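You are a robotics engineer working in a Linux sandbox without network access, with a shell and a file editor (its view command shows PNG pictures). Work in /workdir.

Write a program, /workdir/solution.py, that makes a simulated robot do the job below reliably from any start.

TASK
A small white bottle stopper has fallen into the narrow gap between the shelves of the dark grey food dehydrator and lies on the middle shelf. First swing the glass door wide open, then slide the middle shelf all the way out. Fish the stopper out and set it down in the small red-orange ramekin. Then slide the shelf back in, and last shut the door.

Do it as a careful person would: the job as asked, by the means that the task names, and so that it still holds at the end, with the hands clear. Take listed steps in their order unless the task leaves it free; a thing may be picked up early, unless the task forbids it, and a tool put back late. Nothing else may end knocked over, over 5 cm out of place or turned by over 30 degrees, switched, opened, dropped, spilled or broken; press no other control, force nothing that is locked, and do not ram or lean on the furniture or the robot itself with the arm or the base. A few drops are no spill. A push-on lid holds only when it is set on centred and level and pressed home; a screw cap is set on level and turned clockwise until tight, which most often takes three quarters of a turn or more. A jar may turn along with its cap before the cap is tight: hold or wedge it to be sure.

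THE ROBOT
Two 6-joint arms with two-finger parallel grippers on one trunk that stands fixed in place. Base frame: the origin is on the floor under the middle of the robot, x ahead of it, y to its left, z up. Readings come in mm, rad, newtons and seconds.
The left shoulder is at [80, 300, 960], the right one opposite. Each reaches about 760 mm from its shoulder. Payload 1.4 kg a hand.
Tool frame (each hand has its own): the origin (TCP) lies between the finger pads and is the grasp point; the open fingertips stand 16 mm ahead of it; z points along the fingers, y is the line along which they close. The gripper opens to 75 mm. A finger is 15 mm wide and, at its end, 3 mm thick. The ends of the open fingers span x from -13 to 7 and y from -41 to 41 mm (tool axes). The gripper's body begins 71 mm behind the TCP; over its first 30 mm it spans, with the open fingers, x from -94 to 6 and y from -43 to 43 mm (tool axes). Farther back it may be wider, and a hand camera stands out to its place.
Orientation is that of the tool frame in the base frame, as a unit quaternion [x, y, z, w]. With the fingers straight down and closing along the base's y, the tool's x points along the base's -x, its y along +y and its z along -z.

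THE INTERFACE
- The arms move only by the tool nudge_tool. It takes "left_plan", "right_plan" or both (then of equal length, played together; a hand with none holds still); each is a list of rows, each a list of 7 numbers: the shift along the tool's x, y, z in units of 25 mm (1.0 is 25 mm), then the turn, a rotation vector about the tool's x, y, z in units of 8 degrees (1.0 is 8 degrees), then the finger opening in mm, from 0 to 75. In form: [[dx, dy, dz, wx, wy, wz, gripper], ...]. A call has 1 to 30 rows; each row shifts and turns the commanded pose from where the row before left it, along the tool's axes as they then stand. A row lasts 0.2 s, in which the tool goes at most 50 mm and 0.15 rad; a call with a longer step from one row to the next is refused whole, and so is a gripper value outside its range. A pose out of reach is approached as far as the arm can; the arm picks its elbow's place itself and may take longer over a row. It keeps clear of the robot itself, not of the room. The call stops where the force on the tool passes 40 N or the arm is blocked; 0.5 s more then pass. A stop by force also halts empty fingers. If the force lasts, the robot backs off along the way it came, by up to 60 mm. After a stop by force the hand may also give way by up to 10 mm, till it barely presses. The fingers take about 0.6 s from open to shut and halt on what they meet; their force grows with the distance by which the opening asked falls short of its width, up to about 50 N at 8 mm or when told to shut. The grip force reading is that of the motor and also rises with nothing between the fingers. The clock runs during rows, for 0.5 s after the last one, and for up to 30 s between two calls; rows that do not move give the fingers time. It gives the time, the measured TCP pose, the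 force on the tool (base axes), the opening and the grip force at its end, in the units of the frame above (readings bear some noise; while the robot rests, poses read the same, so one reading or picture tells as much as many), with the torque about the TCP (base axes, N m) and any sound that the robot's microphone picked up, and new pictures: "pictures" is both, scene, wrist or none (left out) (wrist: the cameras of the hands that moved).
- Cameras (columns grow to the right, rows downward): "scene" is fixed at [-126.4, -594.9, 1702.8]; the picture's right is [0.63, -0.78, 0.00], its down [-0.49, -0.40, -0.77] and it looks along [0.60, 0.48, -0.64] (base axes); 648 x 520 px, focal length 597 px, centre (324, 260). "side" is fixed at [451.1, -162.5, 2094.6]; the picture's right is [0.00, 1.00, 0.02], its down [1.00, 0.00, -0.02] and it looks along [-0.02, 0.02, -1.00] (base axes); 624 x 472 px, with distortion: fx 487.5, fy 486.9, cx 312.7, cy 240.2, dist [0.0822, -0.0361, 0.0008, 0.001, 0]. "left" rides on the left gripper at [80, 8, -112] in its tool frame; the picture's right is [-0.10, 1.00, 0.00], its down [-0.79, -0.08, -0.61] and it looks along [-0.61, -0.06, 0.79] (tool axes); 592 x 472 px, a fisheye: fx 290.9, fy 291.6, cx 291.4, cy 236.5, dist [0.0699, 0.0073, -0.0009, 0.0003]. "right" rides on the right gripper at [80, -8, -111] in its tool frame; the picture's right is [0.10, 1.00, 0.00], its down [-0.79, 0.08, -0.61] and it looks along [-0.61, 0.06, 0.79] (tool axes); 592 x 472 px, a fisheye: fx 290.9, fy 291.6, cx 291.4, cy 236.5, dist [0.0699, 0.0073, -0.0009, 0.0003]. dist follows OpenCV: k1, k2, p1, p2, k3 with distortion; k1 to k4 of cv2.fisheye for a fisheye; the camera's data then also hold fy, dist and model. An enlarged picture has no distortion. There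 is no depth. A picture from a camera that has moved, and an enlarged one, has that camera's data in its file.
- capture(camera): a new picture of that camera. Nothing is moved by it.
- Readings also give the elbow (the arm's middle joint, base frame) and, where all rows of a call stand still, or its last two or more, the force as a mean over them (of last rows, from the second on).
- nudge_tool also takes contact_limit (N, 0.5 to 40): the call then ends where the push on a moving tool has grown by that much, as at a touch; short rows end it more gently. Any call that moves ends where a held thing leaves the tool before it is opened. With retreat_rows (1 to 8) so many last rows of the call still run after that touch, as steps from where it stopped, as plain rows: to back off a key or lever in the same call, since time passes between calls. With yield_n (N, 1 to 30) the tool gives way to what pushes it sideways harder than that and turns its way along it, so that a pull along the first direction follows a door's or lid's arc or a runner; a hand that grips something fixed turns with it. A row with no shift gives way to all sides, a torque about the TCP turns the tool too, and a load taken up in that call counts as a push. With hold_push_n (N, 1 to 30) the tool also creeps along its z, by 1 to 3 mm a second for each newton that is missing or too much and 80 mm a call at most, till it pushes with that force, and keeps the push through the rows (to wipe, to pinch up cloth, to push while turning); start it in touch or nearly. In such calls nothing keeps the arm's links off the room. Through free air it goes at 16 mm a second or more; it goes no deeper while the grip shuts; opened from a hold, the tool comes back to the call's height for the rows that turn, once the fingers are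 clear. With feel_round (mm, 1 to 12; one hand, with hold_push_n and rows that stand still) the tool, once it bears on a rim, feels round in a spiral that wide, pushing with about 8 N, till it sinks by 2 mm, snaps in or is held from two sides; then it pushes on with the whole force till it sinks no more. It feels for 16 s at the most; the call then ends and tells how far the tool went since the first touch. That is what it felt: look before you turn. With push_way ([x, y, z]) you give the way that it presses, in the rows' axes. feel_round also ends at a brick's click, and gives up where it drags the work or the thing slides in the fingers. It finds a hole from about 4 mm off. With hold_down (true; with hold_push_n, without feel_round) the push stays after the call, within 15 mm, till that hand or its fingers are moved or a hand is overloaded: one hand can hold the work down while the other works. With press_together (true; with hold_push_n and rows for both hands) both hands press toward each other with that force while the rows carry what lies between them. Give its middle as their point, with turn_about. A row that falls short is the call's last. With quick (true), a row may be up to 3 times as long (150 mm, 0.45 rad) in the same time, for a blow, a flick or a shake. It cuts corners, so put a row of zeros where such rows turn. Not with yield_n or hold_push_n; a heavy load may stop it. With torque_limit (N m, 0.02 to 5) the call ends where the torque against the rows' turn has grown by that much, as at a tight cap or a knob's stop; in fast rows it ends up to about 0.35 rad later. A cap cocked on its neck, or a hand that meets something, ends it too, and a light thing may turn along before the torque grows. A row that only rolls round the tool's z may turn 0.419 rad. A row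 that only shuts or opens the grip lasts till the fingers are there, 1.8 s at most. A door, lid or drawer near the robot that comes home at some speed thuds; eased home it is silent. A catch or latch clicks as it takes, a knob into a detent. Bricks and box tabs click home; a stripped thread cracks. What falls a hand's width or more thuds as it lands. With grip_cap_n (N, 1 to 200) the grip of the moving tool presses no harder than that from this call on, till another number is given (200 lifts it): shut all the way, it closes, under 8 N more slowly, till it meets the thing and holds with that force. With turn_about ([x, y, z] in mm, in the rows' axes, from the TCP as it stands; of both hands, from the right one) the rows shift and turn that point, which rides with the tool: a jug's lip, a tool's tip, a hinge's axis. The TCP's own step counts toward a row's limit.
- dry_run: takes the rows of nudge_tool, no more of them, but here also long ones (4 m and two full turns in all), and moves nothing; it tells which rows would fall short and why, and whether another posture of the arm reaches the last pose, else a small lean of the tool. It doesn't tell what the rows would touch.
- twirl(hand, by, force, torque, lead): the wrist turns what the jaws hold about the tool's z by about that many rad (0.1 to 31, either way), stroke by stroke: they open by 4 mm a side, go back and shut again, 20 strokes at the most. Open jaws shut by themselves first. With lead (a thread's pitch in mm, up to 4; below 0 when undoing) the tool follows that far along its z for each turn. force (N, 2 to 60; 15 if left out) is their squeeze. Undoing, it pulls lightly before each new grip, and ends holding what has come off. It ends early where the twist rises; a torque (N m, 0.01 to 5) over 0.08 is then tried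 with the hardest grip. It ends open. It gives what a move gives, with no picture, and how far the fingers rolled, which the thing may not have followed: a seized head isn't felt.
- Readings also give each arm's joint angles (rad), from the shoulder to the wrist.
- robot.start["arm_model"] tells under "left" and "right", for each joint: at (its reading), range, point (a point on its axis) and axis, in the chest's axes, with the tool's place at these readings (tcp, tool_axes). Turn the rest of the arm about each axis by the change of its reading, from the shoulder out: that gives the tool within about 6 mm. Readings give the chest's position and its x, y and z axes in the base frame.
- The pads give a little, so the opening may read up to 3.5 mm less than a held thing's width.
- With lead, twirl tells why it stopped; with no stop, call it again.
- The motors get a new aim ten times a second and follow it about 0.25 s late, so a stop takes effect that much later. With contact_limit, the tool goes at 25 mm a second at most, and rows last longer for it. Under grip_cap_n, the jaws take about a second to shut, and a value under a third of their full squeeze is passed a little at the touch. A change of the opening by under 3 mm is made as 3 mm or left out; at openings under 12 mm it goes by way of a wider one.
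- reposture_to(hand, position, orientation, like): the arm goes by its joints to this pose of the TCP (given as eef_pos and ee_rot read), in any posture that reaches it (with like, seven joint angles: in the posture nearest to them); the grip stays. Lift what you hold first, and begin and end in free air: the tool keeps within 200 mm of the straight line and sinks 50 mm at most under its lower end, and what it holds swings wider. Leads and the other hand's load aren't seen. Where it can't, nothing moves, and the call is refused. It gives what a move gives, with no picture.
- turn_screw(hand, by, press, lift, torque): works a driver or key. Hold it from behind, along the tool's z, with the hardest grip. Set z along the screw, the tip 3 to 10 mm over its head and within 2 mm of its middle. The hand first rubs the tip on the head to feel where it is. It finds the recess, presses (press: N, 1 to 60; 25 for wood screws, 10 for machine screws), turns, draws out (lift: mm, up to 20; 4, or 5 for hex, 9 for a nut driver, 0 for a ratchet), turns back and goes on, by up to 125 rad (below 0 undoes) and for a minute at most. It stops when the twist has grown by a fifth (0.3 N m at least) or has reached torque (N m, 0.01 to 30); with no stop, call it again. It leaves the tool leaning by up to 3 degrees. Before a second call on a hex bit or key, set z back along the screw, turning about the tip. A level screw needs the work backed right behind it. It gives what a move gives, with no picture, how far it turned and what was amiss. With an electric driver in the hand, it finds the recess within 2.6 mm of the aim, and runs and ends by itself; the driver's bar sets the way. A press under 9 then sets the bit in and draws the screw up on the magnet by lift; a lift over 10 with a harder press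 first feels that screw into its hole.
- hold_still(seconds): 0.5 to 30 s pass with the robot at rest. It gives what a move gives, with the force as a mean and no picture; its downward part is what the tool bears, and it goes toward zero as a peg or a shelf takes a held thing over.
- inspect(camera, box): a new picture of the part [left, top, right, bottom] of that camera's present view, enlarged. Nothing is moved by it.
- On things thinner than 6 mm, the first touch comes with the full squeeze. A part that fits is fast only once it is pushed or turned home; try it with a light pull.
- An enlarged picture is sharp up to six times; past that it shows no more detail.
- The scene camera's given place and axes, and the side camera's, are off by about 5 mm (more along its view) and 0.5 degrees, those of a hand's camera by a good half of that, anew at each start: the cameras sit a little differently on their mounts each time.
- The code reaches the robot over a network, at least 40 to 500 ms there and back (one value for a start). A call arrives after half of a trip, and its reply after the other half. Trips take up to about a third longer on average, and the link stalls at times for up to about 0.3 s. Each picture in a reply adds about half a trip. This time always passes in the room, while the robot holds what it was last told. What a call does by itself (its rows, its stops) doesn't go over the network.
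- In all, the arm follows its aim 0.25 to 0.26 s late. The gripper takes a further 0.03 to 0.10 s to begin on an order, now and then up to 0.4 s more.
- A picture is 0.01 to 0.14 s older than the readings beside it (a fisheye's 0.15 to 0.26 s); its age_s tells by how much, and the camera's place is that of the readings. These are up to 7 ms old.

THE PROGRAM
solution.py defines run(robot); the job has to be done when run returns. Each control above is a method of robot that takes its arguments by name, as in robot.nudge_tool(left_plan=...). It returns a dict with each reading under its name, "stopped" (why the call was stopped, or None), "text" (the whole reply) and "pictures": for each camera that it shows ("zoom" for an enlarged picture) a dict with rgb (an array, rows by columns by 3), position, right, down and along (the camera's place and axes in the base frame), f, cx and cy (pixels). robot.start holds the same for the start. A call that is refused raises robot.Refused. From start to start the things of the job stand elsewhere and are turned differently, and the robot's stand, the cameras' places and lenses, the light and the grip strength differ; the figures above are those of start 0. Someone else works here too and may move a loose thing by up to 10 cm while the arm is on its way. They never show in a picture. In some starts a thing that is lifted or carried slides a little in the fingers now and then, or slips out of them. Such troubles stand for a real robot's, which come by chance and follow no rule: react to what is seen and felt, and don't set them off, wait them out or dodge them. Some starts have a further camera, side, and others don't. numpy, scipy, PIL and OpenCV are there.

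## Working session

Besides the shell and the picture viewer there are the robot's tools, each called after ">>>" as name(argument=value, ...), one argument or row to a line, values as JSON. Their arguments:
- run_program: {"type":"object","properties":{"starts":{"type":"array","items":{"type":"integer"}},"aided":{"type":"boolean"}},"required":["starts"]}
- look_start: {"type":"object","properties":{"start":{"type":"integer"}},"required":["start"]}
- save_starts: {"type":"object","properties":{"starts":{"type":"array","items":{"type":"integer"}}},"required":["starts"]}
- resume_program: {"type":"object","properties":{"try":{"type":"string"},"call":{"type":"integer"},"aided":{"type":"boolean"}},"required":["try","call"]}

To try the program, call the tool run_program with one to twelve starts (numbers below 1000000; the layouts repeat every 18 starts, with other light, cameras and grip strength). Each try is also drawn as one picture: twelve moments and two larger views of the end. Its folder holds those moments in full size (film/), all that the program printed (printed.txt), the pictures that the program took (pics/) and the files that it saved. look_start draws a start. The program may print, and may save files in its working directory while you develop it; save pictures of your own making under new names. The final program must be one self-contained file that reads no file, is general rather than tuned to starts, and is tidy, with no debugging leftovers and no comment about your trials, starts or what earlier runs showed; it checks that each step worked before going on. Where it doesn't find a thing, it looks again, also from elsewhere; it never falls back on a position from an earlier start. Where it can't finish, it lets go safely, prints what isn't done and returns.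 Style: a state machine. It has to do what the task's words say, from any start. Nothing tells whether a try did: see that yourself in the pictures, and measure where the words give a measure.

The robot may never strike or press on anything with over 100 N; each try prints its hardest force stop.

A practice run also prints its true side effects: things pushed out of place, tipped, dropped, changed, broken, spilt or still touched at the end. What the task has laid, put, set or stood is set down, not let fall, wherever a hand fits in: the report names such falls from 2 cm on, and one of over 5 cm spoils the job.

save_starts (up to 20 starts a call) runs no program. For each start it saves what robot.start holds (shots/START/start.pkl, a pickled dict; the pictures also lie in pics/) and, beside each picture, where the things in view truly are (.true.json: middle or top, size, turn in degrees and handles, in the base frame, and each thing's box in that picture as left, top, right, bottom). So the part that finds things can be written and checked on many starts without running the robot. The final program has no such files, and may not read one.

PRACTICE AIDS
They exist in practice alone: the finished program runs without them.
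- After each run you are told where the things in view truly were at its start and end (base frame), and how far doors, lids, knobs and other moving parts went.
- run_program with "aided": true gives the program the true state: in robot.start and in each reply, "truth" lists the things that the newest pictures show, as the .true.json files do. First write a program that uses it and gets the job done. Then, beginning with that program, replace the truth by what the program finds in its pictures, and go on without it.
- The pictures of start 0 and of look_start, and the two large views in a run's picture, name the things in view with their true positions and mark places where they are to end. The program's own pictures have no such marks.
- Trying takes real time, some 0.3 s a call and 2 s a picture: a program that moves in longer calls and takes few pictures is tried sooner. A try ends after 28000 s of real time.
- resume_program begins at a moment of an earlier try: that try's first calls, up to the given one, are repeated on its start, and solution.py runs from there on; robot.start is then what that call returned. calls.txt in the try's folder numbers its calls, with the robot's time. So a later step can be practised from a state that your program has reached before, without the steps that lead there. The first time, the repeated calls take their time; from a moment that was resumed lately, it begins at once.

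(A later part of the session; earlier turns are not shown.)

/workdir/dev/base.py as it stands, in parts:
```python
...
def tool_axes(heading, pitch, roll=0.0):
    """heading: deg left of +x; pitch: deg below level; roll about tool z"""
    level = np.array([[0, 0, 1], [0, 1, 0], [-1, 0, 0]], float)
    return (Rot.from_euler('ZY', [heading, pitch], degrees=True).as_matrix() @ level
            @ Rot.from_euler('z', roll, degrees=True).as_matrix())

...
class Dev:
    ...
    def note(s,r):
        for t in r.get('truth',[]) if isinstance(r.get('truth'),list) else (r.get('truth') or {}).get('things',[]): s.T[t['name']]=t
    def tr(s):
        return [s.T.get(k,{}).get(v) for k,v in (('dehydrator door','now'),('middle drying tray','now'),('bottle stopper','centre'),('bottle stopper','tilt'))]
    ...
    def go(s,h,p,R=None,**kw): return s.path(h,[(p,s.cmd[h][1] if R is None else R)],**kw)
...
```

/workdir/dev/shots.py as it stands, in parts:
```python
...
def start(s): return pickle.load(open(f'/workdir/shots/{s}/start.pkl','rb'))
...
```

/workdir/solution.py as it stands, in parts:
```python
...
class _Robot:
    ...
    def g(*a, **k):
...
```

```bash
cd /workdir && cat dev/p5_job.py; cat dev/zlog.py
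```

```text
# ------------------------------------------------------------------ the job

SHELF_TOP = 112.0
STEM_IN_HAND = vec(-1.5, 0, 9)   # where the top of the stopper's stem is held, in tool axes


class State(Enum):
    SURVEY = "find the dehydrator"
    PULL_DOOR = "pull the door ajar"
    PUSH_DOOR = "swing the door wide open"
    PULL_SHELF = "slide the middle shelf out"
    PICK = "take the stopper"
    PLACE = "set the stopper down in the ramekin"
    PUSH_SHELF = "slide the shelf back in"
    SWING_DOOR = "swing the door back"
    SHUT_DOOR = "shut the door"
    DONE = "done"


def stalled(gains):
    return len(gains) >= 2 and max(gains[-2:]) < 2


def box_distance(points, low, high):
    return np.linalg.norm(np.maximum(np.maximum(low - points, points - high), 0), axis=1).min()


class Job:
    def __init__(self, robot):
        self.robot, self.left, self.right = robot, Hand(robot, "left"), Hand(robot, "right")
        self.dryer, self.door, self.shelf = None, 0.0, 0.0
        self.ramekin = None

    # places

    def at(self, point, *angles):
        """A tool pose in the dehydrator's frame."""
        return self.dryer @ Pose(vec(*point), tool_axes(*angles))

    def at_door(self, angle, out, radius, height, *angles):
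        """A tool pose `out` before the door's glass and `radius` from its hinge."""
        return self.at(swung(vec(-out, -radius, height), angle), *angles)

    def room(self, hand, pose, opening):
        """How far a hand, but for its fingertips, would be from the dehydrator and the counter."""
        points = np.concatenate(hand_points(hand.side, opening))
        points = self.dryer.local(pose.place(points[points[:, 2] < -15]))
        out = vec(self.shelf, 0, 0)
        return min(box_distance(points, WALLS[0], HEAD[1]), box_distance(points, *TAB - out),
                   box_distance(points, RAIL[0] - out, RAIL[1] + [200, 0, 0]),
                   box_distance(swung(points, -self.door), *GLASS))

    def counter(self, step):
        """Places at the counter's height that the right hand might reach."""
        places = grid(Pose(self.dryer.origin, np.eye(3)), (-250, -1000), (450, 400), 0, step)
        local = self.dryer.local(places)[:, :2]
        inside = ((local > WALLS[0, :2] - 25) & (local < WALLS[1, :2] + 25)).all(1)
        return places[~inside & (np.linalg.norm(places - self.right.shoulder, axis=1) < 880)]

    # looking

    def fixed_pictures(self):
        return [self.robot.capture(camera=name)["pictures"][name]
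                for name in ("scene", "side") if name in self.robot.start["pictures"]]

    def look(self, hand, doubt=1.0, door=0.1, shelf=0.1):
        """Correct a hand, the door's angle and the shelf's place by that hand's picture."""
        pic, unsure = hand.picture(), vec(12, 12, 12, 3, 3, 3)
        home, spread = np.r_[np.zeros(6), self.door, self.shelf], np.r_[unsure * doubt, door, shelf]
        fit = fit_hand(pic, self.dryer, home, spread)
        if fit.quality_of(0) < 0.42:
            fit = max((fit_hand(pic, self.dryer, home + np.r_[shift, np.zeros(5)], [*unsure * 1.3, door, shelf])
                       for shift in np.r_[np.zeros((1, 3)), 30 * np.eye(3), -30 * np.eye(3)]),
                      key=lambda fit: fit.quality)
        if fit.quality_of(0) < 0.42:
            raise Setback(f"the {hand.side} hand's camera doesn't make out the dehydrator")
        for view, travel in ((1, DOOR_TRAVEL), (2, SHELF_TRAVEL)):
            if spread[5 + view] > 1 and fit.quality_of(view) < 0.45:
                part = np.arange(8) == 5 + view
                near = np.where(part, travel / 25, np.r_[unsure / 10, 0.1, 0.1])
                other = max((fit_hand(pic, self.dryer, np.where(part, value, fit.x), near)
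                             for value in np.linspace(0, travel, 12)), key=lambda fit: fit.quality_of(view))
                if other.quality_of(view) > max(fit.quality_of(view) + 0.1, 0.42):
                    fit = other
        hand.correct(fit.x[:3], fit.x[3:6])
        self.door, self.shelf = np.clip(fit.x[6:], 0, (DOOR_TRAVEL, SHELF_TRAVEL))
        return corrected(pic, fit.x[:3], fit.x[3:6])

    # the states

    def survey(self):
        for hand in (self.left, self.right):
            hand.calibrate()
        pics = [pic for name, pic in self.robot.start["pictures"].items() if name in ("scene", "side")]
        self.dryer = find_dryer(pics)
        if self.dryer is None:
            raise Setback("the cameras don't show the dehydrator")
        guesses = [guess for pic in pics for guess in ramekin_guesses(pic, self.counter(8))]
        self.ramekin = max(guesses, key=lambda guess: guess[1])[0]
        for hand in (self.left, self.right):
            hand.travel(Pose(vec(*hand.pose.origin[:2], self.dryer.origin[2] + 120), tool_axes(0, 80)))
        self.left.travel(Pose(self.left.shoulder + [140, 240, 190], tool_axes(50, 50)))
        return State.PULL_DOOR

    def pull_door(self):
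        hand, radius = self.right, -BAR[1]
        hand.travel(self.at_door(0, 150, 255, 125, 0, 25), opening=44)
        self.look(hand, 1.3)
        hand.travel(self.at_door(0, 90, radius, 112, 0, 25))
        self.look(hand, 0.4)
        grasp = self.at_door(0, 35, radius, 112, 0, 25)
        hand.travel(grasp, step=12)
        hand.settle(grasp, 3)
        if not 5 < hand.grip(0) < 16:
            raise Setback("the door's handle isn't between the fingers")
        hand.move(*[self.at_door(angle, 31, radius, 112, 0, 25).shifted([-4, 0, 0])
                    for angle in np.linspace(2, 42, 21)])
        self.door = 40.0
        hand.grip(30)
        hand.shift(self.dryer.axes @ [-45, 0, 0], step=12)
        hand.travel(self.at_door(40, 45, 350, 125, 5, 35), self.at_door(40, 0, 365, 130, 10, 35),
                    self.at_door(40, -85, 360, 140, 25, 35), opening=0)
        self.look(hand, 0.6, door=4)
        return State.PUSH_DOOR

    def push_door(self):
        hand = self.right
        hand.travel(self.at_door(self.door, -85, 250, 140, 45, 22))
        hand.move(*[self.at_door(angle, -23, 250, 140, np.interp(angle, (50, 110), (52, 62)), 22)
                    for angle in np.linspace(self.door, DOOR_TRAVEL + 2, 25)])
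        self.door = DOOR_TRAVEL - 1
        hand.travel(self.at_door(95, -50, 250, 140, 55, 25), self.at((-170, -170, 150), 40, 30), opening=52)
        self.look(hand, 0.6, door=4)
        return State.PULL_SHELF if self.door > DOOR_TRAVEL - 3 else State.PUSH_DOOR

    def slide_shelf(self, goal):
        """Take the middle shelf by its tab and slide it against its stop."""
        hand, way = self.right, self.dryer.axes[:, 0] * (1 if goal == 0 else -1)

        def grasp():
            return self.at(TAB.mean(0) - [self.shelf, 0, 0], 20, 0, 90)

        def clear_of_tab():
            out = self.shelf / SHELF_TRAVEL
            return grasp().backed(130 - 80 * out).shifted((15 + 70 * out) * UP)

        hand.travel(clear_of_tab(), opening=52, grip_cap_n=200)
        self.look(hand)
        hand.travel(grasp().backed(45))
        self.look(hand, 0.3)
        hand.travel(grasp(), step=10)
        hand.settle(grasp(), 3)
        if not 14 < hand.grip(0) < 26:
            raise Setback("the shelf's tab isn't between the fingers")
        hand.shift(max(abs(goal - self.shelf) - 6, 1) * way, step=10)
        hand.lean(way, stalled)
        self.shelf = goal
        hand.move(hand.pose.shifted(5 * way), step=8)
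        hand.grip(52)
        hand.travel(grasp().backed(45), step=12)
        hand.travel(clear_of_tab(), self.at((-170, -185, 200), 35, 35), opening=40)
        self.look(hand, door=3, shelf=3)

    def pull_shelf(self):
        self.slide_shelf(SHELF_TRAVEL)
        return State.PICK if self.shelf > SHELF_TRAVEL - 4 else State.PULL_SHELF

    def stem_grasp(self, stopper):
        hand, top = self.right, stopper.origin + 24 * UP
        for pitch, swing in itertools.product((45, 40, 35, 30, 25), (0, -15, -30)):
            axes = tool_axes(hand.heading_to(top) + 5 + swing, pitch)
            grasp = Pose(top - axes @ STEM_IN_HAND, axes)
            if self.room(hand, grasp, 40) > 8 and hand.reaches(grasp.shifted(25 * UP).backed(15)) \
                    and hand.reaches(grasp):
                return grasp
        raise Setback("the stopper lies out of reach")

    def pick(self):
        hand = self.right
        shelf = grid(self.dryer, (25 - self.shelf, -275), (20, -20), SHELF_TOP, 3)
        stopper = find_stopper(self.look(hand, 0.3), shelf)
        if stopper is None:
            raise Setback("the stopper isn't to be seen on the shelf")
        for _ in range(3):
            grasp, before = self.stem_grasp(stopper), stopper
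            hand.travel(grasp.shifted(25 * UP).backed(15), opening=40, step=20)
            stopper = find_stopper(self.look(hand, 0.4), shelf)
            if stopper is None:
                raise Setback("the stopper is lost from view")
            if np.linalg.norm(stopper.origin - before.origin) < 15:
                break
        for last in (False, True):
            grasp = Pose(stopper.origin + 24 * UP - hand.pose.axes @ STEM_IN_HAND, grasp.axes)
            if not last:
                hand.travel(grasp.shifted(2 * UP), step=8)
            hand.settle(grasp, 1.5)
            if not last:
                seen, fit = fit_stopper(hand.picture(), stopper, (3, 3, 2, 1, 1, 0.01))
                stopper = seen if fit.quality > 0.5 else stopper
        self.right.load = Pose(hand.pose.local(stopper.origin), hand.pose.axes.T @ stopper.axes)
        hand.grip(0, grip_cap_n=20)
        hand.shift(45 * UP, step=10)
        if not 10 < hand.opening < 34:
            raise Setback("the stopper isn't between the fingers")
        return State.PLACE

    def lowered(self, pose, clutter):
        """The pose moved up or down to where the stopper touches the ramekin or the hand nearly does."""
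        fingers, rest = hand_points("right", self.right.opening + 10)
        stopper = self.right.load.place(np.concatenate([surface(part) for part in STOPPER]))
        lifts = []
        for points, margin in ((fingers, 3.5), (rest, 5), (stopper, -1)):
            points = pose.place(points)
            radius = np.linalg.norm((points - self.ramekin)[:, :2], axis=1)
            ground = np.interp(radius, (20, 30, 37, 40, 49, 50), (10, 14, 24, 43, 43, 0))
            near = np.linalg.norm((points[:, None] - clutter)[..., :2], axis=2) < 15
            ground = np.where(near.any(1) & (radius > 90), 19, ground)
            lifts.append((self.ramekin[2] + ground + margin - points[:, 2]).max())
        return pose.shifted(max(lifts) * UP)

    def over_ramekin(self, heading, pitch, roll, short):
        axes = tool_axes(heading, pitch, roll)
        middle = self.ramekin + yawed(heading) @ [-short, 0, 35]
        return Pose(middle - axes @ self.right.load.place(8 * UP), axes)

    def release_pose(self, clutter):
        hand = self.right
        heading = next((heading for heading in hand.heading_to(self.ramekin) + np.arange(0, 30, 6)
                        if self.room(hand, self.over_ramekin(heading, 25, 0, 0), 30) > 12), None)
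        ladder = ((40, 0), (35, 0), (31, 0), (28, 2), (26, 5), (24, 7), (22, 9), (20, 11), (18, 13),
                  (15, 14), (12, 15), (8, 17), (4, 20))
        for pitch, short in ladder if heading is not None else ():
            pose = min((self.lowered(self.over_ramekin(heading, pitch, roll, short), clutter)
                        for roll in (0, -10, 10, -20, 20, -30, 30, -40, 40)),
                       key=lambda pose: round(pose.origin[2] / 2))
            if hand.reaches(pose.shifted(15 * UP)):
                return pose
        raise Setback("the ramekin stands out of reach")

    def view_ramekin(self, back, height, pitch):
        hand = self.right
        heading = hand.heading_to(self.ramekin)
        view = Pose(self.ramekin + yawed(heading) @ [-back, 0, height], tool_axes(heading, pitch))
        hand.travel(hand.drawn_in(view))
        return self.spot_ramekin()

    def spot_ramekin(self):
        pic = self.right.picture()
        found = find_ramekin(pic, grid(Pose(self.ramekin, np.eye(3)), (-150, -150), (150, 150), 0, 6))
        if found is None:
            raise Setback("the ramekin isn't to be seen")
        self.ramekin = found
        return pic

    def place(self):
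        hand = self.right
        hand.travel(self.at((-130, -380, 175), 10, 38))
        pic = self.view_ramekin(230, 160, 38)
        clutter = find_clutter(pic, grid(Pose(self.ramekin, np.eye(3)), (-260, -200), (0, 200), 0, 10))
        for _ in range(3):
            self.view_ramekin(100, 125, 28)
            pose, before = self.release_pose(clutter), self.ramekin
            hand.travel(Pose(vec(*pose.origin[:2], max(pose.origin[2] + 12, before[2] + 82)), pose.axes), step=15)
            pic = hand.picture()
            seen, fit = fit_ramekin(pic, before, (3, 5, 6))
            _pk.dump(({k: v for k, v in pic.items() if k != 'tool'}, before, dict(_T), hand.pose.place(hand.load.place(12 * UP))), open('%03d_hover.pkl' % _N[0], 'wb'))
            if fit.quality_of(0) > 0.35 and np.linalg.norm((seen.origin - before)[:2]) < 15:
                break
        self.ramekin = seen.origin
        place = pose.origin + self.ramekin - before
        pose = self.lowered(Pose(place, hand.pose.axes), clutter)
        hand.shift(pose.origin - hand.pose.origin, step=6)
        hand.settle(pose)
        _log('RELEASE', pose.origin - self.ramekin, hand.pose.origin - self.ramekin, np.subtract(_T['bottle stopper']['centre'], _T['ramekin']['centre']), hand.pose.place(self.right.load.place(12 * UP)) - self.ramekin - 21.5 * UP)
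        hand.grip(hand.opening + 12)
        hand.load = None
        hand.shift(40 * UP - 15 * yawed(hand.heading_to(self.ramekin))[:, 0], step=10)
        self.view_ramekin(110, 190, 38)
        return State.PUSH_SHELF

    def push_shelf(self):
        self.right.travel(self.at((-170, -380, 200), 15, 35), self.at((-170, -185, 200), 35, 35))
        self.look(self.right, shelf=3)
        self.slide_shelf(0.0)
        return State.SWING_DOOR if self.shelf < 3 else State.PUSH_SHELF

    def swing_door(self):
        hand = self.left

        def touch(angle, out=4):
            return self.at_door(angle, out, 245, 200, *(np.interp(angle, (30, 110), ends)
                                                        for ends in ((-45, -58), (20, 28)))).backed(TIP)

        self.right.travel(self.at((-200, -420, 210), 15, 35))
        hand.travel(self.at_door(self.door, 130, 250, 210, -30, 30), opening=0)
        self.look(hand, 1.3, door=2)
        hand.travel(touch(self.door, 30))
        hand.move(*[touch(angle) for angle in np.linspace(self.door, 30, 28)])
        self.door = 31.0
        hand.travel(touch(40, 40), self.at_door(75, 60, 250, 220, -45, 30))
        self.look(hand, 0.6, door=4)
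        hand.travel(Pose(hand.shoulder + [200, 100, 200], tool_axes(0, 50)))
        return State.SHUT_DOOR if self.door < 45 else State.SWING_DOOR

    def shut_door(self):
        hand = self.right

        def touch(angle, out=4):
            return self.at_door(angle, out, 262, 200, *(np.interp(angle, (0, 30), ends)
                                                        for ends in ((5, 10), (15, 22)))).backed(TIP)

        hand.travel(self.at_door(self.door, 70, 320, 200, 20, 30), opening=0)
        self.look(hand, 0.8, door=3)
        hand.travel(touch(self.door, 30))
        hand.move(*[touch(angle) for angle in np.linspace(self.door, 3, 14)])
        hand.lean(self.dryer.axes[:, 0], lambda gains: "click" in hand.reply["text"])
        self.door = 0.0
        hand.travel(touch(0, 50), self.at((-150, -330, 170), 25, 30))
        self.look(hand, 0.6, door=2)
        return State.DONE if self.door < 1.5 else State.SHUT_DOOR


def run(robot):
    job, state, visits = Job(robot), State.SURVEY, Counter()
    while state is not State.DONE:
        visits[state] += 1
        _log('==', state)
        if visits[state] > 2:
            print('gave up', state)
            return
        try:
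            state = getattr(job, state.name.lower())()
        except Setback as setback:
            print(state, setback)
            return
    print('done')


# ======== development logging
import pickle as _pk, time as _tm
np.set_printoptions(precision=1, suppress=True, linewidth=220)
_T = {}
_N = [0]
def _note(r):
    t = r.get('truth')
    for q in (t if isinstance(t, list) else (t or {}).get('things', [])): _T[q['name']] = q
def _tr():
    return [_T.get(k, {}).get(v) for k, v in (('dehydrator door', 'now'), ('middle drying tray', 'now'), ('bottle stopper', 'centre'), ('bottle stopper', 'tilt'), ('ramekin', 'centre'))] if _T else ''
_LOG = open('log.txt', 'w')
def _log(*a): print(*a, file=_LOG, flush=True)
class _Robot:
    def __init__(s, r): s._r = r; s.start = r.start; s.Refused = r.Refused; _note(r.start)
    def __getattr__(s, n):
        def call(**k):
            r = getattr(s._r, n)(**k); _N[0] += 1; _note(r)
            if n == 'nudge_tool':
                h = 'left' if 'left_plan' in k else 'right'
                extra = [l for l in r['text'].split('\n') if not l.startswith(('stops so far', 'time', 'left_', 'right_', 'chest', 'right joints', 'left joints', 'truth'))]
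                _log(_N[0], h[0], len(k[h + '_plan']), 't', r['time'], r[h + '_eef_pos'], 'F', r[h + '_contact_force'], 'g', r[h + '_opening'], r[h + '_grip_force'], _tr(), extra or '')
            elif n == 'dry_run': _log(_N[0], n, 'short' if 'fall short' in r['text'] else 'ok')
            elif n != 'hold_still': _log(_N[0], n, k, _tr())
            return r
        return call
def _spy(name, show):
    f = globals()[name]
    def g(*a, **k):
        t = _tm.time(); out = f(*a, **k)
        _log('   ', name, show(out), '%.1fs' % (_tm.time() - t))
        def plain(v):
            if isinstance(v, Pose): return ('Pose', v.origin, v.axes)
            if isinstance(v, dict): return {q: plain(w) for q, w in v.items()}
            if isinstance(v, list): return [plain(w) for w in v]
            return v
        _pk.dump((plain(list(a)), plain(k), dict(_T)), open('%03d_%s.pkl' % (_N[0], name), 'wb'))
        return out
    globals()[name] = g
def _showfit(f): return '%s q %.2f %s' % (f.x, f.quality, [round(float(f.quality_of(i)), 2) for i in range(f.view.max() + 1)])
for _n in ('fit_hand', 'find_stopper', 'find_ramekin', 'camera_shift', 'find_dryer', 'find_clutter', 'find_fallen'):
    if _n in globals(): _spy(_n, lambda o: _showfit(o) if isinstance(o, Fit) else o.origin if isinstance(o, Pose) else len(o) if getattr(o, 'ndim', 0) == 2 else o)
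_fs = fit_stopper
def fit_stopper(*a):
    p, f = _fs(*a)
    if f.quality > .55: _log('       fit_stopper', p.origin, 'tilt', p.axes[:, 2] * 10, 'q %.2f' % f.quality)
    return p, f
_fr = fit_ramekin
def fit_ramekin(*a):
    p, f = _fr(*a); _log('       fit_ramekin', p.origin, _showfit(f)); return p, f
_steer = Hand.steer
def _steer2(self, *a, **k):
    ok = _steer(self, *a, **k); _log('      at', self.pose.origin, 'lag', self.lag, '' if ok else 'STOP'); return ok
Hand.steer = _steer2
_run = run
def run(robot): _run(_Robot(robot))
```

```bash
cd /workdir && ls runs | tail -30; cat dev/lg.py; python3 dev/lg.py 016_start3 PICK | cut -c1-260
```

```text
002_start0
003_start0
004_start0
005_start0
010_start0
011_start0
012_start16
012_start17
012_start4
013_start0
014_start0
015_start0
015_start16
016_start1
016_start2
016_start3
016_start5
016_start6
016_start7
016_start8
016_start9
import sys,re
# lg.py run [from-state] [to-state]: compact log
L=open(f'/workdir/runs/{sys.argv[1]}/log.txt').read().split('\n')
on=len(sys.argv)<3; out=[]
for l in L:
    if l.startswith('=='):
        if len(sys.argv)>2 and l.endswith(sys.argv[2]): on=True
        if len(sys.argv)>3 and l.endswith(sys.argv[3]): on=False
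    if not on: continue
    if l.startswith('      at'): out[-1]+=' @'+re.sub(r' +',' ',l[8:]); continue
    if 'dry_run' in l:
        if out[-1].startswith('dry'): out[-1]+=l.split()[-1][0]
        else: out.append('dry '+l.split()[-1][0])
        continue
    if 'capture' in l: continue
    l=re.sub(r' t [\d.]+ \[[^\]]*\]','',l); l=re.sub(r', \[\d+\.0, -\d+\.0, 93\d\.0\]\]',']',l); l=re.sub(r'(\d)\.0\b',r'\1',l); l=re.sub(r' +',' ',l).replace(', ',',')
    if l.strip().startswith(('fit_stopper','fit_ramekin')) and out[-1][:22]==l[:22]: continue
    out.append(l[:250])
print('\n'.join(out))
== State.PICK
 fit_hand [ -0.1 0.1 0. -0. 0. -0. 109.8 179.2] q 0.64 [0.6,0.82,0.54] 0.2s
 fit_stopper [ 524.3 -64.1 1026.1] tilt [ 0. 0. 10.] q 0.93
 fit_stopper [ 525.8 -62.7 1025.4] tilt [-0. -0. 10.] q 0.91
 fit_stopper [ 559.5 -26.2 1025.9] tilt [-0.1 0.1 10. ] q 0.58
 find_stopper [ 524.3 -64.1 1026.1] 0.5s
dry oo
50 r 4 F [-3.4,-2.4,-2] g 39.8 0.1 [110,180,[517,-70,1038],0]  @ [ 508.1 -75.9 1092.5] lag [ 1. 2. -1.5] 
 fit_hand [ -1.8 -2.3 2. 0. 0.8 1.1 109.8 179.2] q 0.57 [0.55,0.69,0.52] 0.3s
 fit_stopper [ 524.8 -63.5 1026.2] tilt [ 0. -0. 10.] q 0.87
 fit_stopper [ 542.1 -49.1 1017.8] tilt [ 0. 0.1 10. ] q 0.57
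 find_stopper [ 524.8 -63.5 1026.2] 0.5s
53 r 5 F [-4.5,-2.9,-2.4] g 39.8 0.1 [110,180,[517,-70,1038],0]  @ [ 516.3 -69.7 1061.6] lag [ 2.4 2. -4.1] 
54 r 1 F [-0.3,-0.3,2.9] g 39.8 0 [110,180,[517,-70,1038],0]  @ [ 518.4 -68.2 1059.8] lag [ 2.7 2.4 -8.4] 
55 r 1 F [0.3,-0.7,1.4] g 39.8 0 [110,180,[517,-70,1038],0]  @ [ 520.1 -67.5 1055.3] lag [ 1.3 2.2 -8.2] 
 fit_stopper [ 524.5 -62.9 1026. ] tilt [ 0.1 0.1 10. ] q 0.88
58 r 1 F [4.4,0.5,4.7] g 39.8 0.1 [110,180,[517,-70,1038],0]  @ [ 519.6 -67.1 1053.3] lag [-0. 2.3 -6.2] 
59 r 1 F [5.7,1.8,3.6] g 39.8 0.1 [110,180,[517,-70,1038],0]  @ [ 518.1 -66.6 1051. ] lag [ 0.1 2. -2. ] 
60 r 1 F [-3.3,-3.4,-3.5] g 39.8 0.1 [110,180,[517,-70,1038],0]  @ [ 517.6 -66.9 1050.9] lag [0.7 1.9 2.4] 
61 r 1 F [-3.6,-1.9,-2.4] g 39.8 0 [110,180,[517,-70,1038],0]  @ [ 518.8 -66.5 1057.8] lag [ 0.2 1.4 -0.1] 
62 r 1 F [1.9,-0.1,2.4] g 39.8 0.1 [110,180,[517,-70,1038],0]  @ [ 518.2 -66.7 1057.1] lag [ 0.2 1.1 -2. ] 
63 r 1 F [2.8,0.9,1.7] g 39.8 0 [110,180,[517,-70,1038],0]  @ [ 517.4 -67.2 1052.5] lag [1. 1.3 0.8] 
64 r 1 F [-1,-0.4,-0.3] g 14.8 20.4 [110,179.6,[519,-69,1038],1]  @ [ 518.6 -66.7 1053.5] lag [-0.2 0.8 -0.2] 
65 r 5 F [-8.3,-4.4,-8.4] g 14.8 20.3 [110,179.6,[515,-70,1086],1]  @ [ 515.6 -68.3 1101.2] lag [ 2.8 2.4 -2.9] 
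== State.PLACE
66 r 8 F [5.1,0.2,3.5] g 14.8 19.9 [110,179.6,[513,-292,1070],5]  @ [ 513.8 -294.8 1083.9] lag [2.1 1.5 2.6] 
dry o
68 r 2 F [-2.6,1,-1.2] g 14.8 20.2 [110,179.6,[542,-318,1056],5]  @ [ 544. -319.2 1069.9] lag [ 4.9 -0.2 1.6] 
 fit_ramekin [ 823.8 -320.6 909.6] [ 9.1 -3.7 -1.9 -0.7 4.4 -0. ] q 0.68 [0.63,0.66,0.78]
 fit_ramekin [ 820.5 -320.9 911. ] [ 46.5 -3.5 -16.6 -1. 4.2 -0. ] q 0.67 [0.6,0.67,0.77]
 fit_ramekin [ 793.8 -318.7 925.1] [ 60.6 -0.8 -18.7 -1. -1.5 -0. ] q 0.64 [0.52,0.63,0.86]
 fit_ramekin [ 834.8 -320.4 906. ] [-33.9 2.5 -5.5 -0.2 0.5 0. ] q 0.67 [0.59,0.71,0.71]
 fit_ramekin [ 829.5 -320. 908.1] [ 7. 2.8 -19.5 0.2 0.4 0. ] q 0.65 [0.58,0.72,0.67]
 fit_ramekin [ 743.2 -334.2 916.8] [-33.2 -11.5 -27. -1.2 2.1 -0. ] q 0.43 [0.24,0.5,0.57]
 find_ramekin [ 823.8 -320.6 909.6] 1.1s
 find_clutter 254 0.0s
dry o
72 r 6 F [-13.6,0.2,-6.3] g 14.8 20 [110,179.6,[720,-325,1013],14]  @ [ 720.1 -321. 1034.6] lag [3.7 3.2 0. ] 
 fit_ramekin [ 870.6 -310.8 907.6] [-25.1 27.8 -2. -0.6 0.8 0. ] q 0.51 [0.34,0.57,0.62]
 fit_ramekin [ 831.9 -313.4 914. ] [-32.7 23.7 -6. -0.4 -0.7 0. ] q 0.56 [0.44,0.55,0.69]
 fit_ramekin [ 822.2 -316.3 915.8] [-11.4 19.3 -14.5 1.6 -0.4 -0. ] q 0.54 [0.41,0.56,0.65]
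 fit_ramekin [ 789.6 -314. 919.8] [-4.1 -5.4 10.2 -0.6 -4.6 -0. ] q 0.73 [0.59,0.79,0.78]
 fit_ramekin [ 788.2 -313.5 920.8] [15.3 -3.4 0.8 -1. -2.9 0. ] q 0.70 [0.65,0.63,0.8]
 fit_ramekin [ 788.6 -313.5 920.7] [36.6 -1.8 -9.6 -1. -2.9 0. ] q 0.70 [0.64,0.64,0.8]
 find_ramekin [ 789.6 -314. 919.8] 1.3s
dry sssso
80 r 5 F [-12.6,-0.6,-3] g 14.8 19.8 [110,179.6,[758,-318,952],26]  @ [ 770.3 -312. 1010.9] lag [-0. 2.2 -9.1] 
 fit_ramekin [ 789.4 -318.1 932.3] [-0.2 -4.1 12.4 -1.3 1.3 -0. ] q 0.38 [0.27,0.36,0.51]
dry o
84 r 5 F [11.7,-0.1,4.2] g 14.8 19.2 [110,179.6,[708,-315,1079],20]  @ [ 687.8 -313.6 1029.2] lag [ 1.9 1.6 15.6] 
 fit_ramekin [ 708.8 -328.1 918.5] [ 15.2 -14.1 -1.3 -1. -1.7 0. ] q 0.42 [0.15,0.55,0.5]
 fit_ramekin [ 708. -316.3 925.3] [28.3 -2. -4. 0.4 0.8 0. ] q 0.34 [0.2,0.37,0.43]
 fit_ramekin [ 706.8 -316. 925.9] [ 41. -1.3 -12.6 0.9 1.8 0. ] q 0.35 [0.2,0.37,0.46]
 find_ramekin None 1.0s
```

```bash
cd /workdir && sed -n '64,90p' runs/016_start3/calls.txt | cut -c1-300; grep -nE "^(66|68|7[0-9]|8[0-9]) " runs/016_start3/log.txt | cut -c1-260; cat dev/replay.py dev/base.py | head -90; ls runs/016_start3
```

```text
64 104.2 s nudge_tool
65 106.1 s nudge_tool
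66 108.5 s nudge_tool
67 108.8 s dry_run
68 110.1 s nudge_tool
69 111.4 s hold_still
70 111.7 s capture
71 113.2 s dry_run
72 115.2 s nudge_tool
73 116.6 s hold_still
74 116.9 s capture
75 118.7 s dry_run
76 119.0 s dry_run
77 119.5 s dry_run
78 119.9 s dry_run
79 120.2 s dry_run
80 122.1 s nudge_tool
81 123.4 s hold_still
82 123.7 s capture
83 124.4 s dry_run
84 126.2 s nudge_tool
85 127.5 s hold_still
86 127.8 s capture
123:66 r 8 t 108.5 [497.5, -295.4, 1100.0] F [5.1, 0.2, 3.5] g 14.8 19.9 [110.0, 179.6, [513.0, -292.0, 1070.0], 5, [767.0, -318.0, 935.0]] 
126:68 r 2 t 110.1 [527.7, -319.8, 1086.0] F [-2.6, 1.0, -1.2] g 14.8 20.2 [110.0, 179.6, [542.0, -318.0, 1056.0], 5, [767.0, -318.0, 935.0]] 
128:70 capture {'camera': 'right'} [110.0, 179.6, [542.0, -319.0, 1056.0], 5, [767.0, -318.0, 935.0]]
137:71 dry_run ok
138:72 r 6 t 115.2 [703.8, -321.6, 1050.7] F [-13.6, 0.2, -6.3] g 14.8 20.0 [110.0, 179.6, [720.0, -325.0, 1013.0], 14, [767.0, -318.0, 935.0]] 
140:74 capture {'camera': 'right'} [110.0, 179.6, [722.0, -325.0, 1019.0], 15, [767.0, -318.0, 935.0]]
148:75 dry_run short
149:76 dry_run short
150:77 dry_run short
151:78 dry_run short
152:79 dry_run ok
153:80 r 5 t 122.1 [754.0, -312.6, 1027.0] F [-12.6, -0.6, -3.0] g 14.8 19.8 [110.0, 179.6, [758.0, -318.0, 952.0], 26, [767.0, -318.0, 935.0]] 
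155:82 capture {'camera': 'right'} [110.0, 179.6, [754.0, -318.0, 959.0], 26, [767.0, -318.0, 935.0]]
157:83 dry_run ok
158:84 r 5 t 126.2 [671.5, -314.2, 1045.3] F [11.7, -0.1, 4.2] g 14.8 19.2 [110.0, 179.6, [708.0, -315.0, 1079.0], 20, [767.0, -318.0, 935.0]] 
160:86 capture {'camera': 'right'} [110.0, 179.6, [701.0, -315.0, 1045.0], 17, [767.0, -318.0, 935.0]]
exec(open('/workdir/dev/dbg.py').read())
for r in sys.argv[1:]:
  print(r)
  for fn in sorted(glob.glob(f'/workdir/runs/{r}/*fit_hand.pkl')):
    (pic,dry,home,spread),k,T=loadcall(fn)
    f=fit_hand(pic,dry,home,spread)
    tcp=pic['tool'].origin+f.x[:3]
    js=json.load(open(fn.replace(fn.split('/')[-1],'pics/%s_right.json'%fn.split('/')[-1][:3]))) if 0 else None
    print(fn[-16:-13],f.x[:6],'door %.1f/%.1f shelf %.1f/%.1f'%(f.x[6],T['dehydrator door']['now'],f.x[7],T['middle drying tray']['now']),'q %.2f'%f.quality)
import numpy as np, cv2, json, pickle
from scipy.spatial.transform import Rotation as Rot
np.set_printoptions(precision=1, suppress=True, linewidth=200)

def tool_axes(heading, pitch, roll=0.0):
    """heading: deg left of +x; pitch: deg below level; roll about tool z"""
    level = np.array([[0, 0, 1], [0, 1, 0], [-1, 0, 0]], float)
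    return (Rot.from_euler('ZY', [heading, pitch], degrees=True).as_matrix() @ level
            @ Rot.from_euler('z', roll, degrees=True).as_matrix())

def rows_between(p, R, p1, R1, grip, step=25., turn=6.):
    rv = Rot.from_matrix(R.T @ R1).as_rotvec()
    n = max(1, int(np.ceil(max(np.linalg.norm(p1-p)/step, np.degrees(np.linalg.norm(rv))/turn))))
    rows = []
    for i in range(n):
        Ri = R @ Rot.from_rotvec(rv*i/n).as_matrix()
        rows.append([*(Ri.T @ (p1-p)/n/25), *(np.degrees(rv)/n/8), grip])
    return [[float(v) for v in r] for r in rows]

def pose(r, h):
    return np.array(r[h+'_eef_pos'], float), Rot.from_quat(r[h+'_ee_rot']).as_matrix()

def rz(a): return Rot.from_euler('z',a,degrees=True).as_matrix()
class Dev:
    def __init__(s, robot):
        s.robot=robot; s.r=robot.start
        s.cmd={h:pose(s.r,h) for h in ('left','right')}
        s.g={h:min(75.,s.r[h+'_opening']) for h in ('left','right')}
        s.T={}; s.n=0; s.note(s.r)
    def note(s,r):
        for t in r.get('truth',[]) if isinstance(r.get('truth'),list) else (r.get('truth') or {}).get('things',[]): s.T[t['name']]=t
    def tr(s):
        return [s.T.get(k,{}).get(v) for k,v in (('dehydrator door','now'),('middle drying tray','now'),('bottle stopper','centre'),('bottle stopper','tilt'))]
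    def path(s,h,pts,g=None,step=25.,turn=6.,tail=0,**kw):
        if g is not None: s.g[h]=g
        rows=[];c=s.cmd[h]
        for p,R in pts:
            p=np.array(p,float); rows+=rows_between(*c,p,R,s.g[h],step,turn); c=(p,R)
        rows+=[[0,0,0,0,0,0,s.g[h]]]*tail
        for i in range(0,len(rows),30):
            k=dict(kw)
            if i+30<len(rows): k.pop('pictures',None)
            r=s.robot.nudge_tool(**{h+'_plan':rows[i:i+30]},**k); s.n+=1
            if r['stopped']: break
        s.r=r; s.note(r)
        q,Q=pose(r,h)
        print(s.n,h[0],'t',r['time'],'cmd',c[0],'err',q-c[0],np.degrees(Rot.from_matrix(Q@c[1].T).as_rotvec()),'F',r[h+'_contact_force'],'g',r[h+'_opening'],r[h+'_grip_force'],s.tr(),r['stopped'] or '')
        extra=[l for l in r['text'].split('\n') if not l.startswith(('stops so far','time','left_','right_','chest','right joints','left joints','truth'))]
        if extra: print('    ',extra)
        s.cmd[h]=(q,Q) if r['stopped'] else c
        return r
    def go(s,h,p,R=None,**kw): return s.path(h,[(p,s.cmd[h][1] if R is None else R)],**kw)
    def grip(s,h,g,**kw): return s.go(h,s.cmd[h][0],g=g,**kw)
    def snap(s,cam,box=None):
        r=s.robot.inspect(camera=cam,box=box) if box else s.robot.capture(camera=cam); s.n+=1; s.note(r)
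        print(s.n,'pic',cam,box,s.tr()); return r

def project(pic, P):
    d=np.asarray(P,float)-pic['position']
    x,y,z=d@pic['right'],d@pic['down'],d@pic['along']
    fx=pic['f'];fy=pic.get('fy',fx)
    if pic.get('model')=='fisheye':
        r=np.maximum(np.hypot(x,y),1e-9); t=np.arctan2(r,z); k=pic['dist']
        s=t*(1+k[0]*t**2+k[1]*t**4+k[2]*t**6+k[3]*t**8)/r
        u,v=x*s,y*s
    else:
        u,v=x/z,y/z
        if pic.get('model')=='radial':
            k=pic['dist'];r2=u*u+v*v;s=1+k[0]*r2+k[1]*r2**2+k[4]*r2**3
            u,v=u*s+2*k[2]*u*v+k[3]*(r2+2*u*u),v*s+k[2]*(r2+2*v*v)+2*k[3]*u*v
    return np.stack([fx*u+pic['cx'],fy*v+pic['cy']],-1)
001_camera_shift.pkl
002_camera_shift.pkl
002_find_dryer.pkl
008_fit_hand.pkl
011_fit_hand.pkl
020_fit_hand.pkl
025_fit_hand.pkl
028_fit_hand.pkl
031_fit_hand.pkl
045_fit_hand.pkl
047_find_stopper.pkl
047_fit_hand.pkl
052_find_stopper.pkl
052_fit_hand.pkl
070_find_clutter.pkl
070_find_ramekin.pkl
074_find_ramekin.pkl
082_hover.pkl
086_find_ramekin.pkl
calls.txt
film
film.png
log.txt
pics
printed.txt
solution.py
```

```bash
cd /workdir && cat dev/base.py > solution.py && cat >> solution.py <<'EOF'
def run(robot):
    d=Dev(robot)
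    print(robot.start.get('right_eef_pos'))
    for i in range(14):
        r=robot.hold_still(seconds=0.5); d.note(r)
        print(r['time'],r['right_eef_pos'],r['right_ee_rot'],r['right_joint angles'] if 'right_joint angles' in r else [k for k in r],r['right_contact_force'],d.tr())
EOF
```

```text
(no output)
```

>>> resume_program(
  try="016_start3",
  call=80,
  aided=true,
)

```text
start 3: the program ran to its end; ended at 141 s after 14 calls; force stops 0; side effects: bottle stopper is still touched; picture: runs/017_start3/film.png
truly, at the start (base frame, mm): dehydrator door middle [636.0, -74.0, 1034.0], turned to 0.0 degrees (shut 0.0, open 110.0); middle drying tray middle [761.0, -70.0, 1024.0], slid to 0.0 (shut 0.0, open 180.0); bottle stopper middle [697.0, -70.0, 1038.0], turned 90.0 degrees; ramekin middle [767.0, -318.0, 935.0], turned 177.0 degrees; apple ring middle [556.0, -304.0, 928.0], turned -90.0 degrees; apple ring middle [556.0, -376.0, 928.0], turned -90.0 degrees; blue fruit board middle [592.0, -340.0, 919.0], turned -90.0 degrees; apple ring middle [628.0, -304.0, 928.0], turned -90.0 degrees; apple ring middle [628.0, -376.0, 928.0], turned -90.0 degrees; bowl cabinet drawer middle [658.0, -271.0, 769.0], slid to 0.0 (shut 0.0, open 400.0); linen chest top drawer middle [657.0, 246.0, 768.0], slid to 0.0 (shut 0.0, open 400.0); popcorn bowl middle [692.0, 260.0, 960.0], turned -90.0 degrees; smoothie glass middle [530.0, 580.0, 979.0], turned 90.0 degrees; linen chest second drawer middle [657.0, 246.0, 603.0], slid to -0.0 (shut 0.0, open 400.0); frother start key middle [730.0, 540.0, 938.0], slid to -0.0 (shut 0.0, open 3.0); popper power key middle [816.0, 260.0, 974.0], slid to -0.0 (shut 0.0, open 3.0)
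truly, at the end (base frame, mm): dehydrator door middle [495.0, 131.0, 1034.0], turned to 110.0 degrees (shut 0.0, open 110.0); middle drying tray middle [581.0, -70.0, 1024.0], slid to 179.6 (shut 0.0, open 180.0); bottle stopper middle [756.0, -317.0, 965.0], turned 71.0 degrees; ramekin middle [767.0, -318.0, 935.0], turned 178.0 degrees; apple ring middle [628.0, -304.0, 928.0], turned -90.0 degrees; apple ring middle [628.0, -376.0, 928.0], turned -90.0 degrees; blue fruit board middle [592.0, -340.0, 919.0], turned -90.0 degrees; apple ring middle [556.0, -304.0, 928.0], turned -90.0 degrees; apple ring middle [556.0, -376.0, 928.0], turned -90.0 degrees; bowl cabinet drawer middle [658.0, -271.0, 769.0], slid to 0.0 (shut 0.0, open 400.0); bottom drying tray middle [761.0, -70.0, 964.0], slid to 0.0 (shut 0.0, open 180.0); top drying tray middle [761.0, -70.0, 1084.0], slid to 0.0 (shut 0.0, open 180.0); food dehydrator middle [792.0, -70.0, 1056.0], turned -90.0 degrees; food dehydrator cord middle [1008.0, -215.0, 942.0]; food dehydrator plug middle [1071.0, -280.0, 1080.0], turned -90.0 degrees; smoothie glass middle [530.0, 580.0, 979.0], turned 90.0 degrees
truly, parts that move: dehydrator door turns from 0 (shut) to 110 (open) degrees: 0 at the start, 0 to 110 on the way, 110 at the end; middle drying tray slides from 0 (shut) to 180 (open) mm: 0 at the start, 0 to 180 on the way, 179.6 at the end; bowl cabinet drawer slides from 0 (shut) to 400 (open) mm: 0 at the start, 0 to 0 on the way, 0 at the end; linen chest top drawer slides from 0 (shut) to 400 (open) mm: 0 at the start, 0 to 0 on the way, 0 at the end; linen chest second drawer slides from 0 (shut) to 400 (open) mm: -0 at the start, -0 to -0 on the way, -0 at the end; frother start key slides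 from 0 (shut) to 3 (open) mm: -0 at the start, -0 to -0 on the way, -0 at the end; popper power key slides from 0 (shut) to 3 (open) mm: -0 at the start, -0 to -0 on the way, -0 at the end; dehydrator power key slides from 0 (shut) to 3 (open) mm: -0 at the start, -0 to -0 on the way, -0 at the end
[753.9, -312.4, 1026.9]
123.4 [752.5, -312.6, 1026.4] [-0.14, 0.829, -0.118, 0.529] [0.019, 1.061, 0.0, 0.454, 0.483, 1.637, -0.358] [-14.1, -0.6, -2.6] [110.0, 179.6, [754.0, -318.0, 954.0], 26]
124.7 [749.0, -312.4, 1001.1] [-0.144, 0.844, -0.114, 0.505] [0.021, 1.073, 0.0, 0.487, 0.496, 1.637, -0.358] [-18.4, -1.3, -7.4] [110.0, 179.6, [756.0, -318.0, 966.0], 27]
126.0 [748.9, -312.4, 1001.1] [-0.144, 0.844, -0.114, 0.505] [0.021, 1.073, 0.0, 0.487, 0.496, 1.637, -0.358] [-19.1, -1.0, -7.2] [110.0, 179.6, [756.0, -318.0, 966.0], 27]
127.4 [749.0, -312.3, 1001.0] [-0.144, 0.844, -0.114, 0.505] [0.021, 1.073, 0.0, 0.487, 0.496, 1.637, -0.358] [-18.2, -0.4, -7.1] [110.0, 179.6, [756.0, -318.0, 965.0], 27]
128.7 [749.0, -312.2, 1000.9] [-0.144, 0.844, -0.114, 0.505] [0.021, 1.073, 0.0, 0.487, 0.496, 1.637, -0.358] [-19.4, -0.6, -7.0] [110.0, 179.6, [756.0, -318.0, 965.0], 27]
130.1 [749.0, -312.2, 1000.9] [-0.144, 0.844, -0.114, 0.505] [0.021, 1.073, 0.0, 0.487, 0.496, 1.637, -0.358] [-18.0, -0.7, -6.5] [110.0, 179.6, [756.0, -318.0, 965.0], 27]
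131.4 [749.0, -312.1, 1000.8] [-0.144, 0.844, -0.114, 0.505] [0.021, 1.073, 0.0, 0.487, 0.496, 1.637, -0.358] [-18.9, -0.9, -5.6] [110.0, 179.6, [756.0, -318.0, 965.0], 27]
132.8 [749.0, -312.1, 1000.8] [-0.144, 0.844, -0.114, 0.505] [0.021, 1.073, 0.0, 0.487, 0.496, 1.637, -0.358] [-18.3, -0.9, -6.7] [110.0, 179.6, [756.0, -318.0, 965.0], 27]
134.1 [749.0, -312.0, 1000.7] [-0.144, 0.844, -0.114, 0.505] [0.021, 1.073, 0.0, 0.487, 0.496, 1.637, -0.358] [-18.4, -1.0, -6.1] [110.0, 179.6, [756.0, -318.0, 965.0], 27]
135.4 [749.0, -312.0, 1000.7] [-0.144, 0.844, -0.114, 0.505] [0.021, 1.073, 0.0, 0.487, 0.496, 1.637, -0.358] [-18.8, -1.8, -6.6] [110.0, 179.6, [756.0, -318.0, 965.0], 27]
136.8 [749.0, -311.9, 1000.7] [-0.144, 0.844, -0.114, 0.505] [0.021, 1.073, 0.0, 0.487, 0.496, 1.637, -0.358] [-19.5, -0.7, -7.5] [110.0, 179.6, [756.0, -318.0, 965.0], 27]
138.1 [749.0, -311.9, 1000.6] [-0.144, 0.844, -0.114, 0.505] [0.021, 1.073, 0.0, 0.487, 0.496, 1.637, -0.358] [-18.3, -0.1, -6.3] [110.0, 179.6, [756.0, -318.0, 965.0], 27]
139.4 [749.0, -311.9, 1000.6] [-0.144, 0.844, -0.114, 0.505] [0.021, 1.073, 0.0, 0.487, 0.496, 1.637, -0.358] [-18.2, -0.2, -7.7] [110.0, 179.6, [756.0, -318.0, 965.0], 27]
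140.7 [749.0, -311.9, 1000.5] [-0.144, 0.844, -0.114, 0.505] [0.021, 1.073, 0.0, 0.487, 0.496, 1.637, -0.358] [-17.9, -1.3, -5.8] [110.0, 179.6, [756.0, -317.0, 965.0], 27]
```

```bash
cd /workdir && cat dev/base.py > solution.py && cat >> solution.py <<'EOF'
def run(robot):
    d=Dev(robot)
    def watch(n):
        out=[]
        for i in range(n):
            r=robot.dry_run(right_plan=[[0,0,0,0,0,0,0]]); d.T.pop('bottle stopper',None); d.note(r)
            out.append(d.T.get('bottle stopper',{}).get('centre',[0,0,0])[2])
        print('   ',out)
        r=robot.hold_still(seconds=.5); d.note(r); print('   ',r['time'],r['right_eef_pos'],r['right_joint angles'],r['right_contact_force'],d.tr()[2])
    d.g['right']=0
    watch(3)
    p,R=d.cmd['right']
    h=np.degrees(np.arctan2(R[1,2],R[0,2])); print(h)
    d.go('right',[707,-318,1051],tool_axes(0,28),step=30); watch(10)
    d.go('right',[754,-312,1060],tool_axes(0,17),step=15); watch(14)
    d.go('right',[671,-314,1060],tool_axes(0,28),step=30); watch(14)
    d.go('right',[754,-312,1060],tool_axes(0,17),step=5); watch(14)
EOF
```

```text
(no output)
```

>>> resume_program(
  try="016_start3",
  call=69,
  aided=true,
)

```text
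start 3: the program ran to its end; ended at 145 s after 64 calls; force stops 0; side effects: bottle stopper is still touched; picture: runs/018_start3/film.png
truly, at the start (base frame, mm): dehydrator door middle [636.0, -74.0, 1034.0], turned to 0.0 degrees (shut 0.0, open 110.0); middle drying tray middle [761.0, -70.0, 1024.0], slid to 0.0 (shut 0.0, open 180.0); bottle stopper middle [697.0, -70.0, 1038.0], turned 90.0 degrees; ramekin middle [767.0, -318.0, 935.0], turned 177.0 degrees; apple ring middle [556.0, -304.0, 928.0], turned -90.0 degrees; apple ring middle [556.0, -376.0, 928.0], turned -90.0 degrees; blue fruit board middle [592.0, -340.0, 919.0], turned -90.0 degrees; apple ring middle [628.0, -304.0, 928.0], turned -90.0 degrees; apple ring middle [628.0, -376.0, 928.0], turned -90.0 degrees; bowl cabinet drawer middle [658.0, -271.0, 769.0], slid to 0.0 (shut 0.0, open 400.0); linen chest top drawer middle [657.0, 246.0, 768.0], slid to 0.0 (shut 0.0, open 400.0); popcorn bowl middle [692.0, 260.0, 960.0], turned -90.0 degrees; smoothie glass middle [530.0, 580.0, 979.0], turned 90.0 degrees; linen chest second drawer middle [657.0, 246.0, 603.0], slid to -0.0 (shut 0.0, open 400.0); frother start key middle [730.0, 540.0, 938.0], slid to -0.0 (shut 0.0, open 3.0); popper power key middle [816.0, 260.0, 974.0], slid to -0.0 (shut 0.0, open 3.0)
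truly, at the end (base frame, mm): dehydrator door middle [495.0, 131.0, 1034.0], turned to 110.0 degrees (shut 0.0, open 110.0); middle drying tray middle [581.0, -70.0, 1024.0], slid to 179.6 (shut 0.0, open 180.0); bottle stopper middle [777.0, -320.0, 1026.0], turned 63.0 degrees; ramekin middle [767.0, -318.0, 935.0], turned 177.0 degrees; apple ring middle [628.0, -304.0, 928.0], turned -90.0 degrees; apple ring middle [628.0, -376.0, 928.0], turned -90.0 degrees; blue fruit board middle [592.0, -340.0, 919.0], turned -90.0 degrees; apple ring middle [556.0, -304.0, 928.0], turned -90.0 degrees; apple ring middle [556.0, -376.0, 928.0], turned -90.0 degrees; top drying tray middle [761.0, -70.0, 1084.0], slid to 0.0 (shut 0.0, open 180.0); bottom drying tray middle [761.0, -70.0, 964.0], slid to 0.0 (shut 0.0, open 180.0); food dehydrator middle [792.0, -70.0, 1056.0], turned -90.0 degrees; food dehydrator cord middle [1008.0, -215.0, 942.0]; bowl cabinet drawer middle [658.0, -271.0, 769.0], slid to 0.0 (shut 0.0, open 400.0); food dehydrator plug middle [1071.0, -280.0, 1080.0], turned -90.0 degrees; smoothie glass middle [530.0, 580.0, 979.0], turned 90.0 degrees
truly, parts that move: dehydrator door turns from 0 (shut) to 110 (open) degrees: 0 at the start, 0 to 110 on the way, 110 at the end; middle drying tray slides from 0 (shut) to 180 (open) mm: 0 at the start, 0 to 180 on the way, 179.6 at the end; bowl cabinet drawer slides from 0 (shut) to 400 (open) mm: 0 at the start, 0 to 0 on the way, 0 at the end; linen chest top drawer slides from 0 (shut) to 400 (open) mm: 0 at the start, 0 to 0 on the way, 0 at the end; linen chest second drawer slides from 0 (shut) to 400 (open) mm: -0 at the start, -0 to -0 on the way, -0 at the end; frother start key slides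 from 0 (shut) to 3 (open) mm: -0 at the start, -0 to -0 on the way, -0 at the end; popper power key slides from 0 (shut) to 3 (open) mm: -0 at the start, -0 to -0 on the way, -0 at the end; dehydrator power key slides from 0 (shut) to 3 (open) mm: -0 at the start, -0 to -0 on the way, -0 at the end
    [1056.0, 1056.0, 1056.0]
    113.7 [528.0, -320.0, 1086.3] [-0.063, 0.138, 0.0, 1.492, 0.595, 1.545, 0.122] [-3.3, 0.7, -1.5] [542.0, -319.0, 1056.0]
-1.820177074695327
1 r t 116.0 cmd [ 707. -318. 1051.] err [ 4.3 -7.7  9.6] [ 0.2 -1.2 -1.4] F [-16.3, 1.6, -6.2] g 14.8 19.6 [110.0, 179.6, [724.0, -328.0, 1006.0], 13] 
    [1005.0, 1020.0, 1021.0, 1021.0, 1021.0, 1021.0, 1021.0, 1021.0, 1021.0, 1021.0]
    120.5 [711.5, -324.6, 1053.8] [-0.042, 0.845, 0.0, 0.689, 0.522, 1.552, -0.005] [-5.0, -0.6, -2.9] [728.0, -328.0, 1021.0]
2 r t 122.1 cmd [ 754. -312. 1060.] err [ 2.8 -5.9  1.7] [ 0.1  0.2 -0.9] F [-15.3, 1.1, -4.7] g 14.8 19.8 [110.0, 179.6, [775.0, -322.0, 1026.0], 25] 
    [1032.0, 1033.0, 1033.0, 1033.0, 1033.0, 1033.0, 1033.0, 1033.0, 1033.0, 1033.0, 1033.0, 1033.0, 1033.0, 1033.0]
    127.9 [757.7, -317.4, 1066.4] [-0.028, 0.96, 0.0, 0.588, 0.311, 1.559, -0.002] [-7.5, 0.3, -2.1] [776.0, -321.0, 1033.0]
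3 r t 129.4 cmd [ 671. -314. 1060.] err [ 4.2 -4.1 -8.5] [ 0.3  0.9 -0.7] F [11.8, 0.7, 3.6] g 14.8 19.4 [110.0, 179.6, [703.0, -318.0, 1061.0], 19] 
    [1051.0, 1035.0, 1019.0, 1019.0, 1019.0, 1019.0, 1019.0, 1019.0, 1019.0, 1019.0, 1019.0, 1019.0, 1019.0, 1019.0]
    135.4 [674.2, -317.7, 1051.1] [-0.033, 0.632, 0.0, 1.045, 0.401, 1.552, -0.005] [8.4, -0.3, 3.3] [692.0, -318.0, 1019.0]
4 r t 139.6 cmd [ 754. -312. 1060.] err [ 2.3 -4.   2.2] [ 0.2 -0.2 -0.6] F [-14.4, -0.1, -4.8] g 14.8 19.4 [110.0, 179.6, [776.0, -320.0, 1030.0], 26] 
    [1031.0, 1026.0, 1026.0, 1026.0, 1026.0, 1026.0, 1026.0, 1026.0, 1026.0, 1026.0, 1026.0, 1026.0, 1026.0, 1026.0]
    145.3 [757.3, -315.6, 1058.6] [-0.026, 0.951, 0.0, 0.628, 0.286, 1.555, -0.002] [-2.8, -0.9, -0.1] [777.0, -320.0, 1026.0]
```

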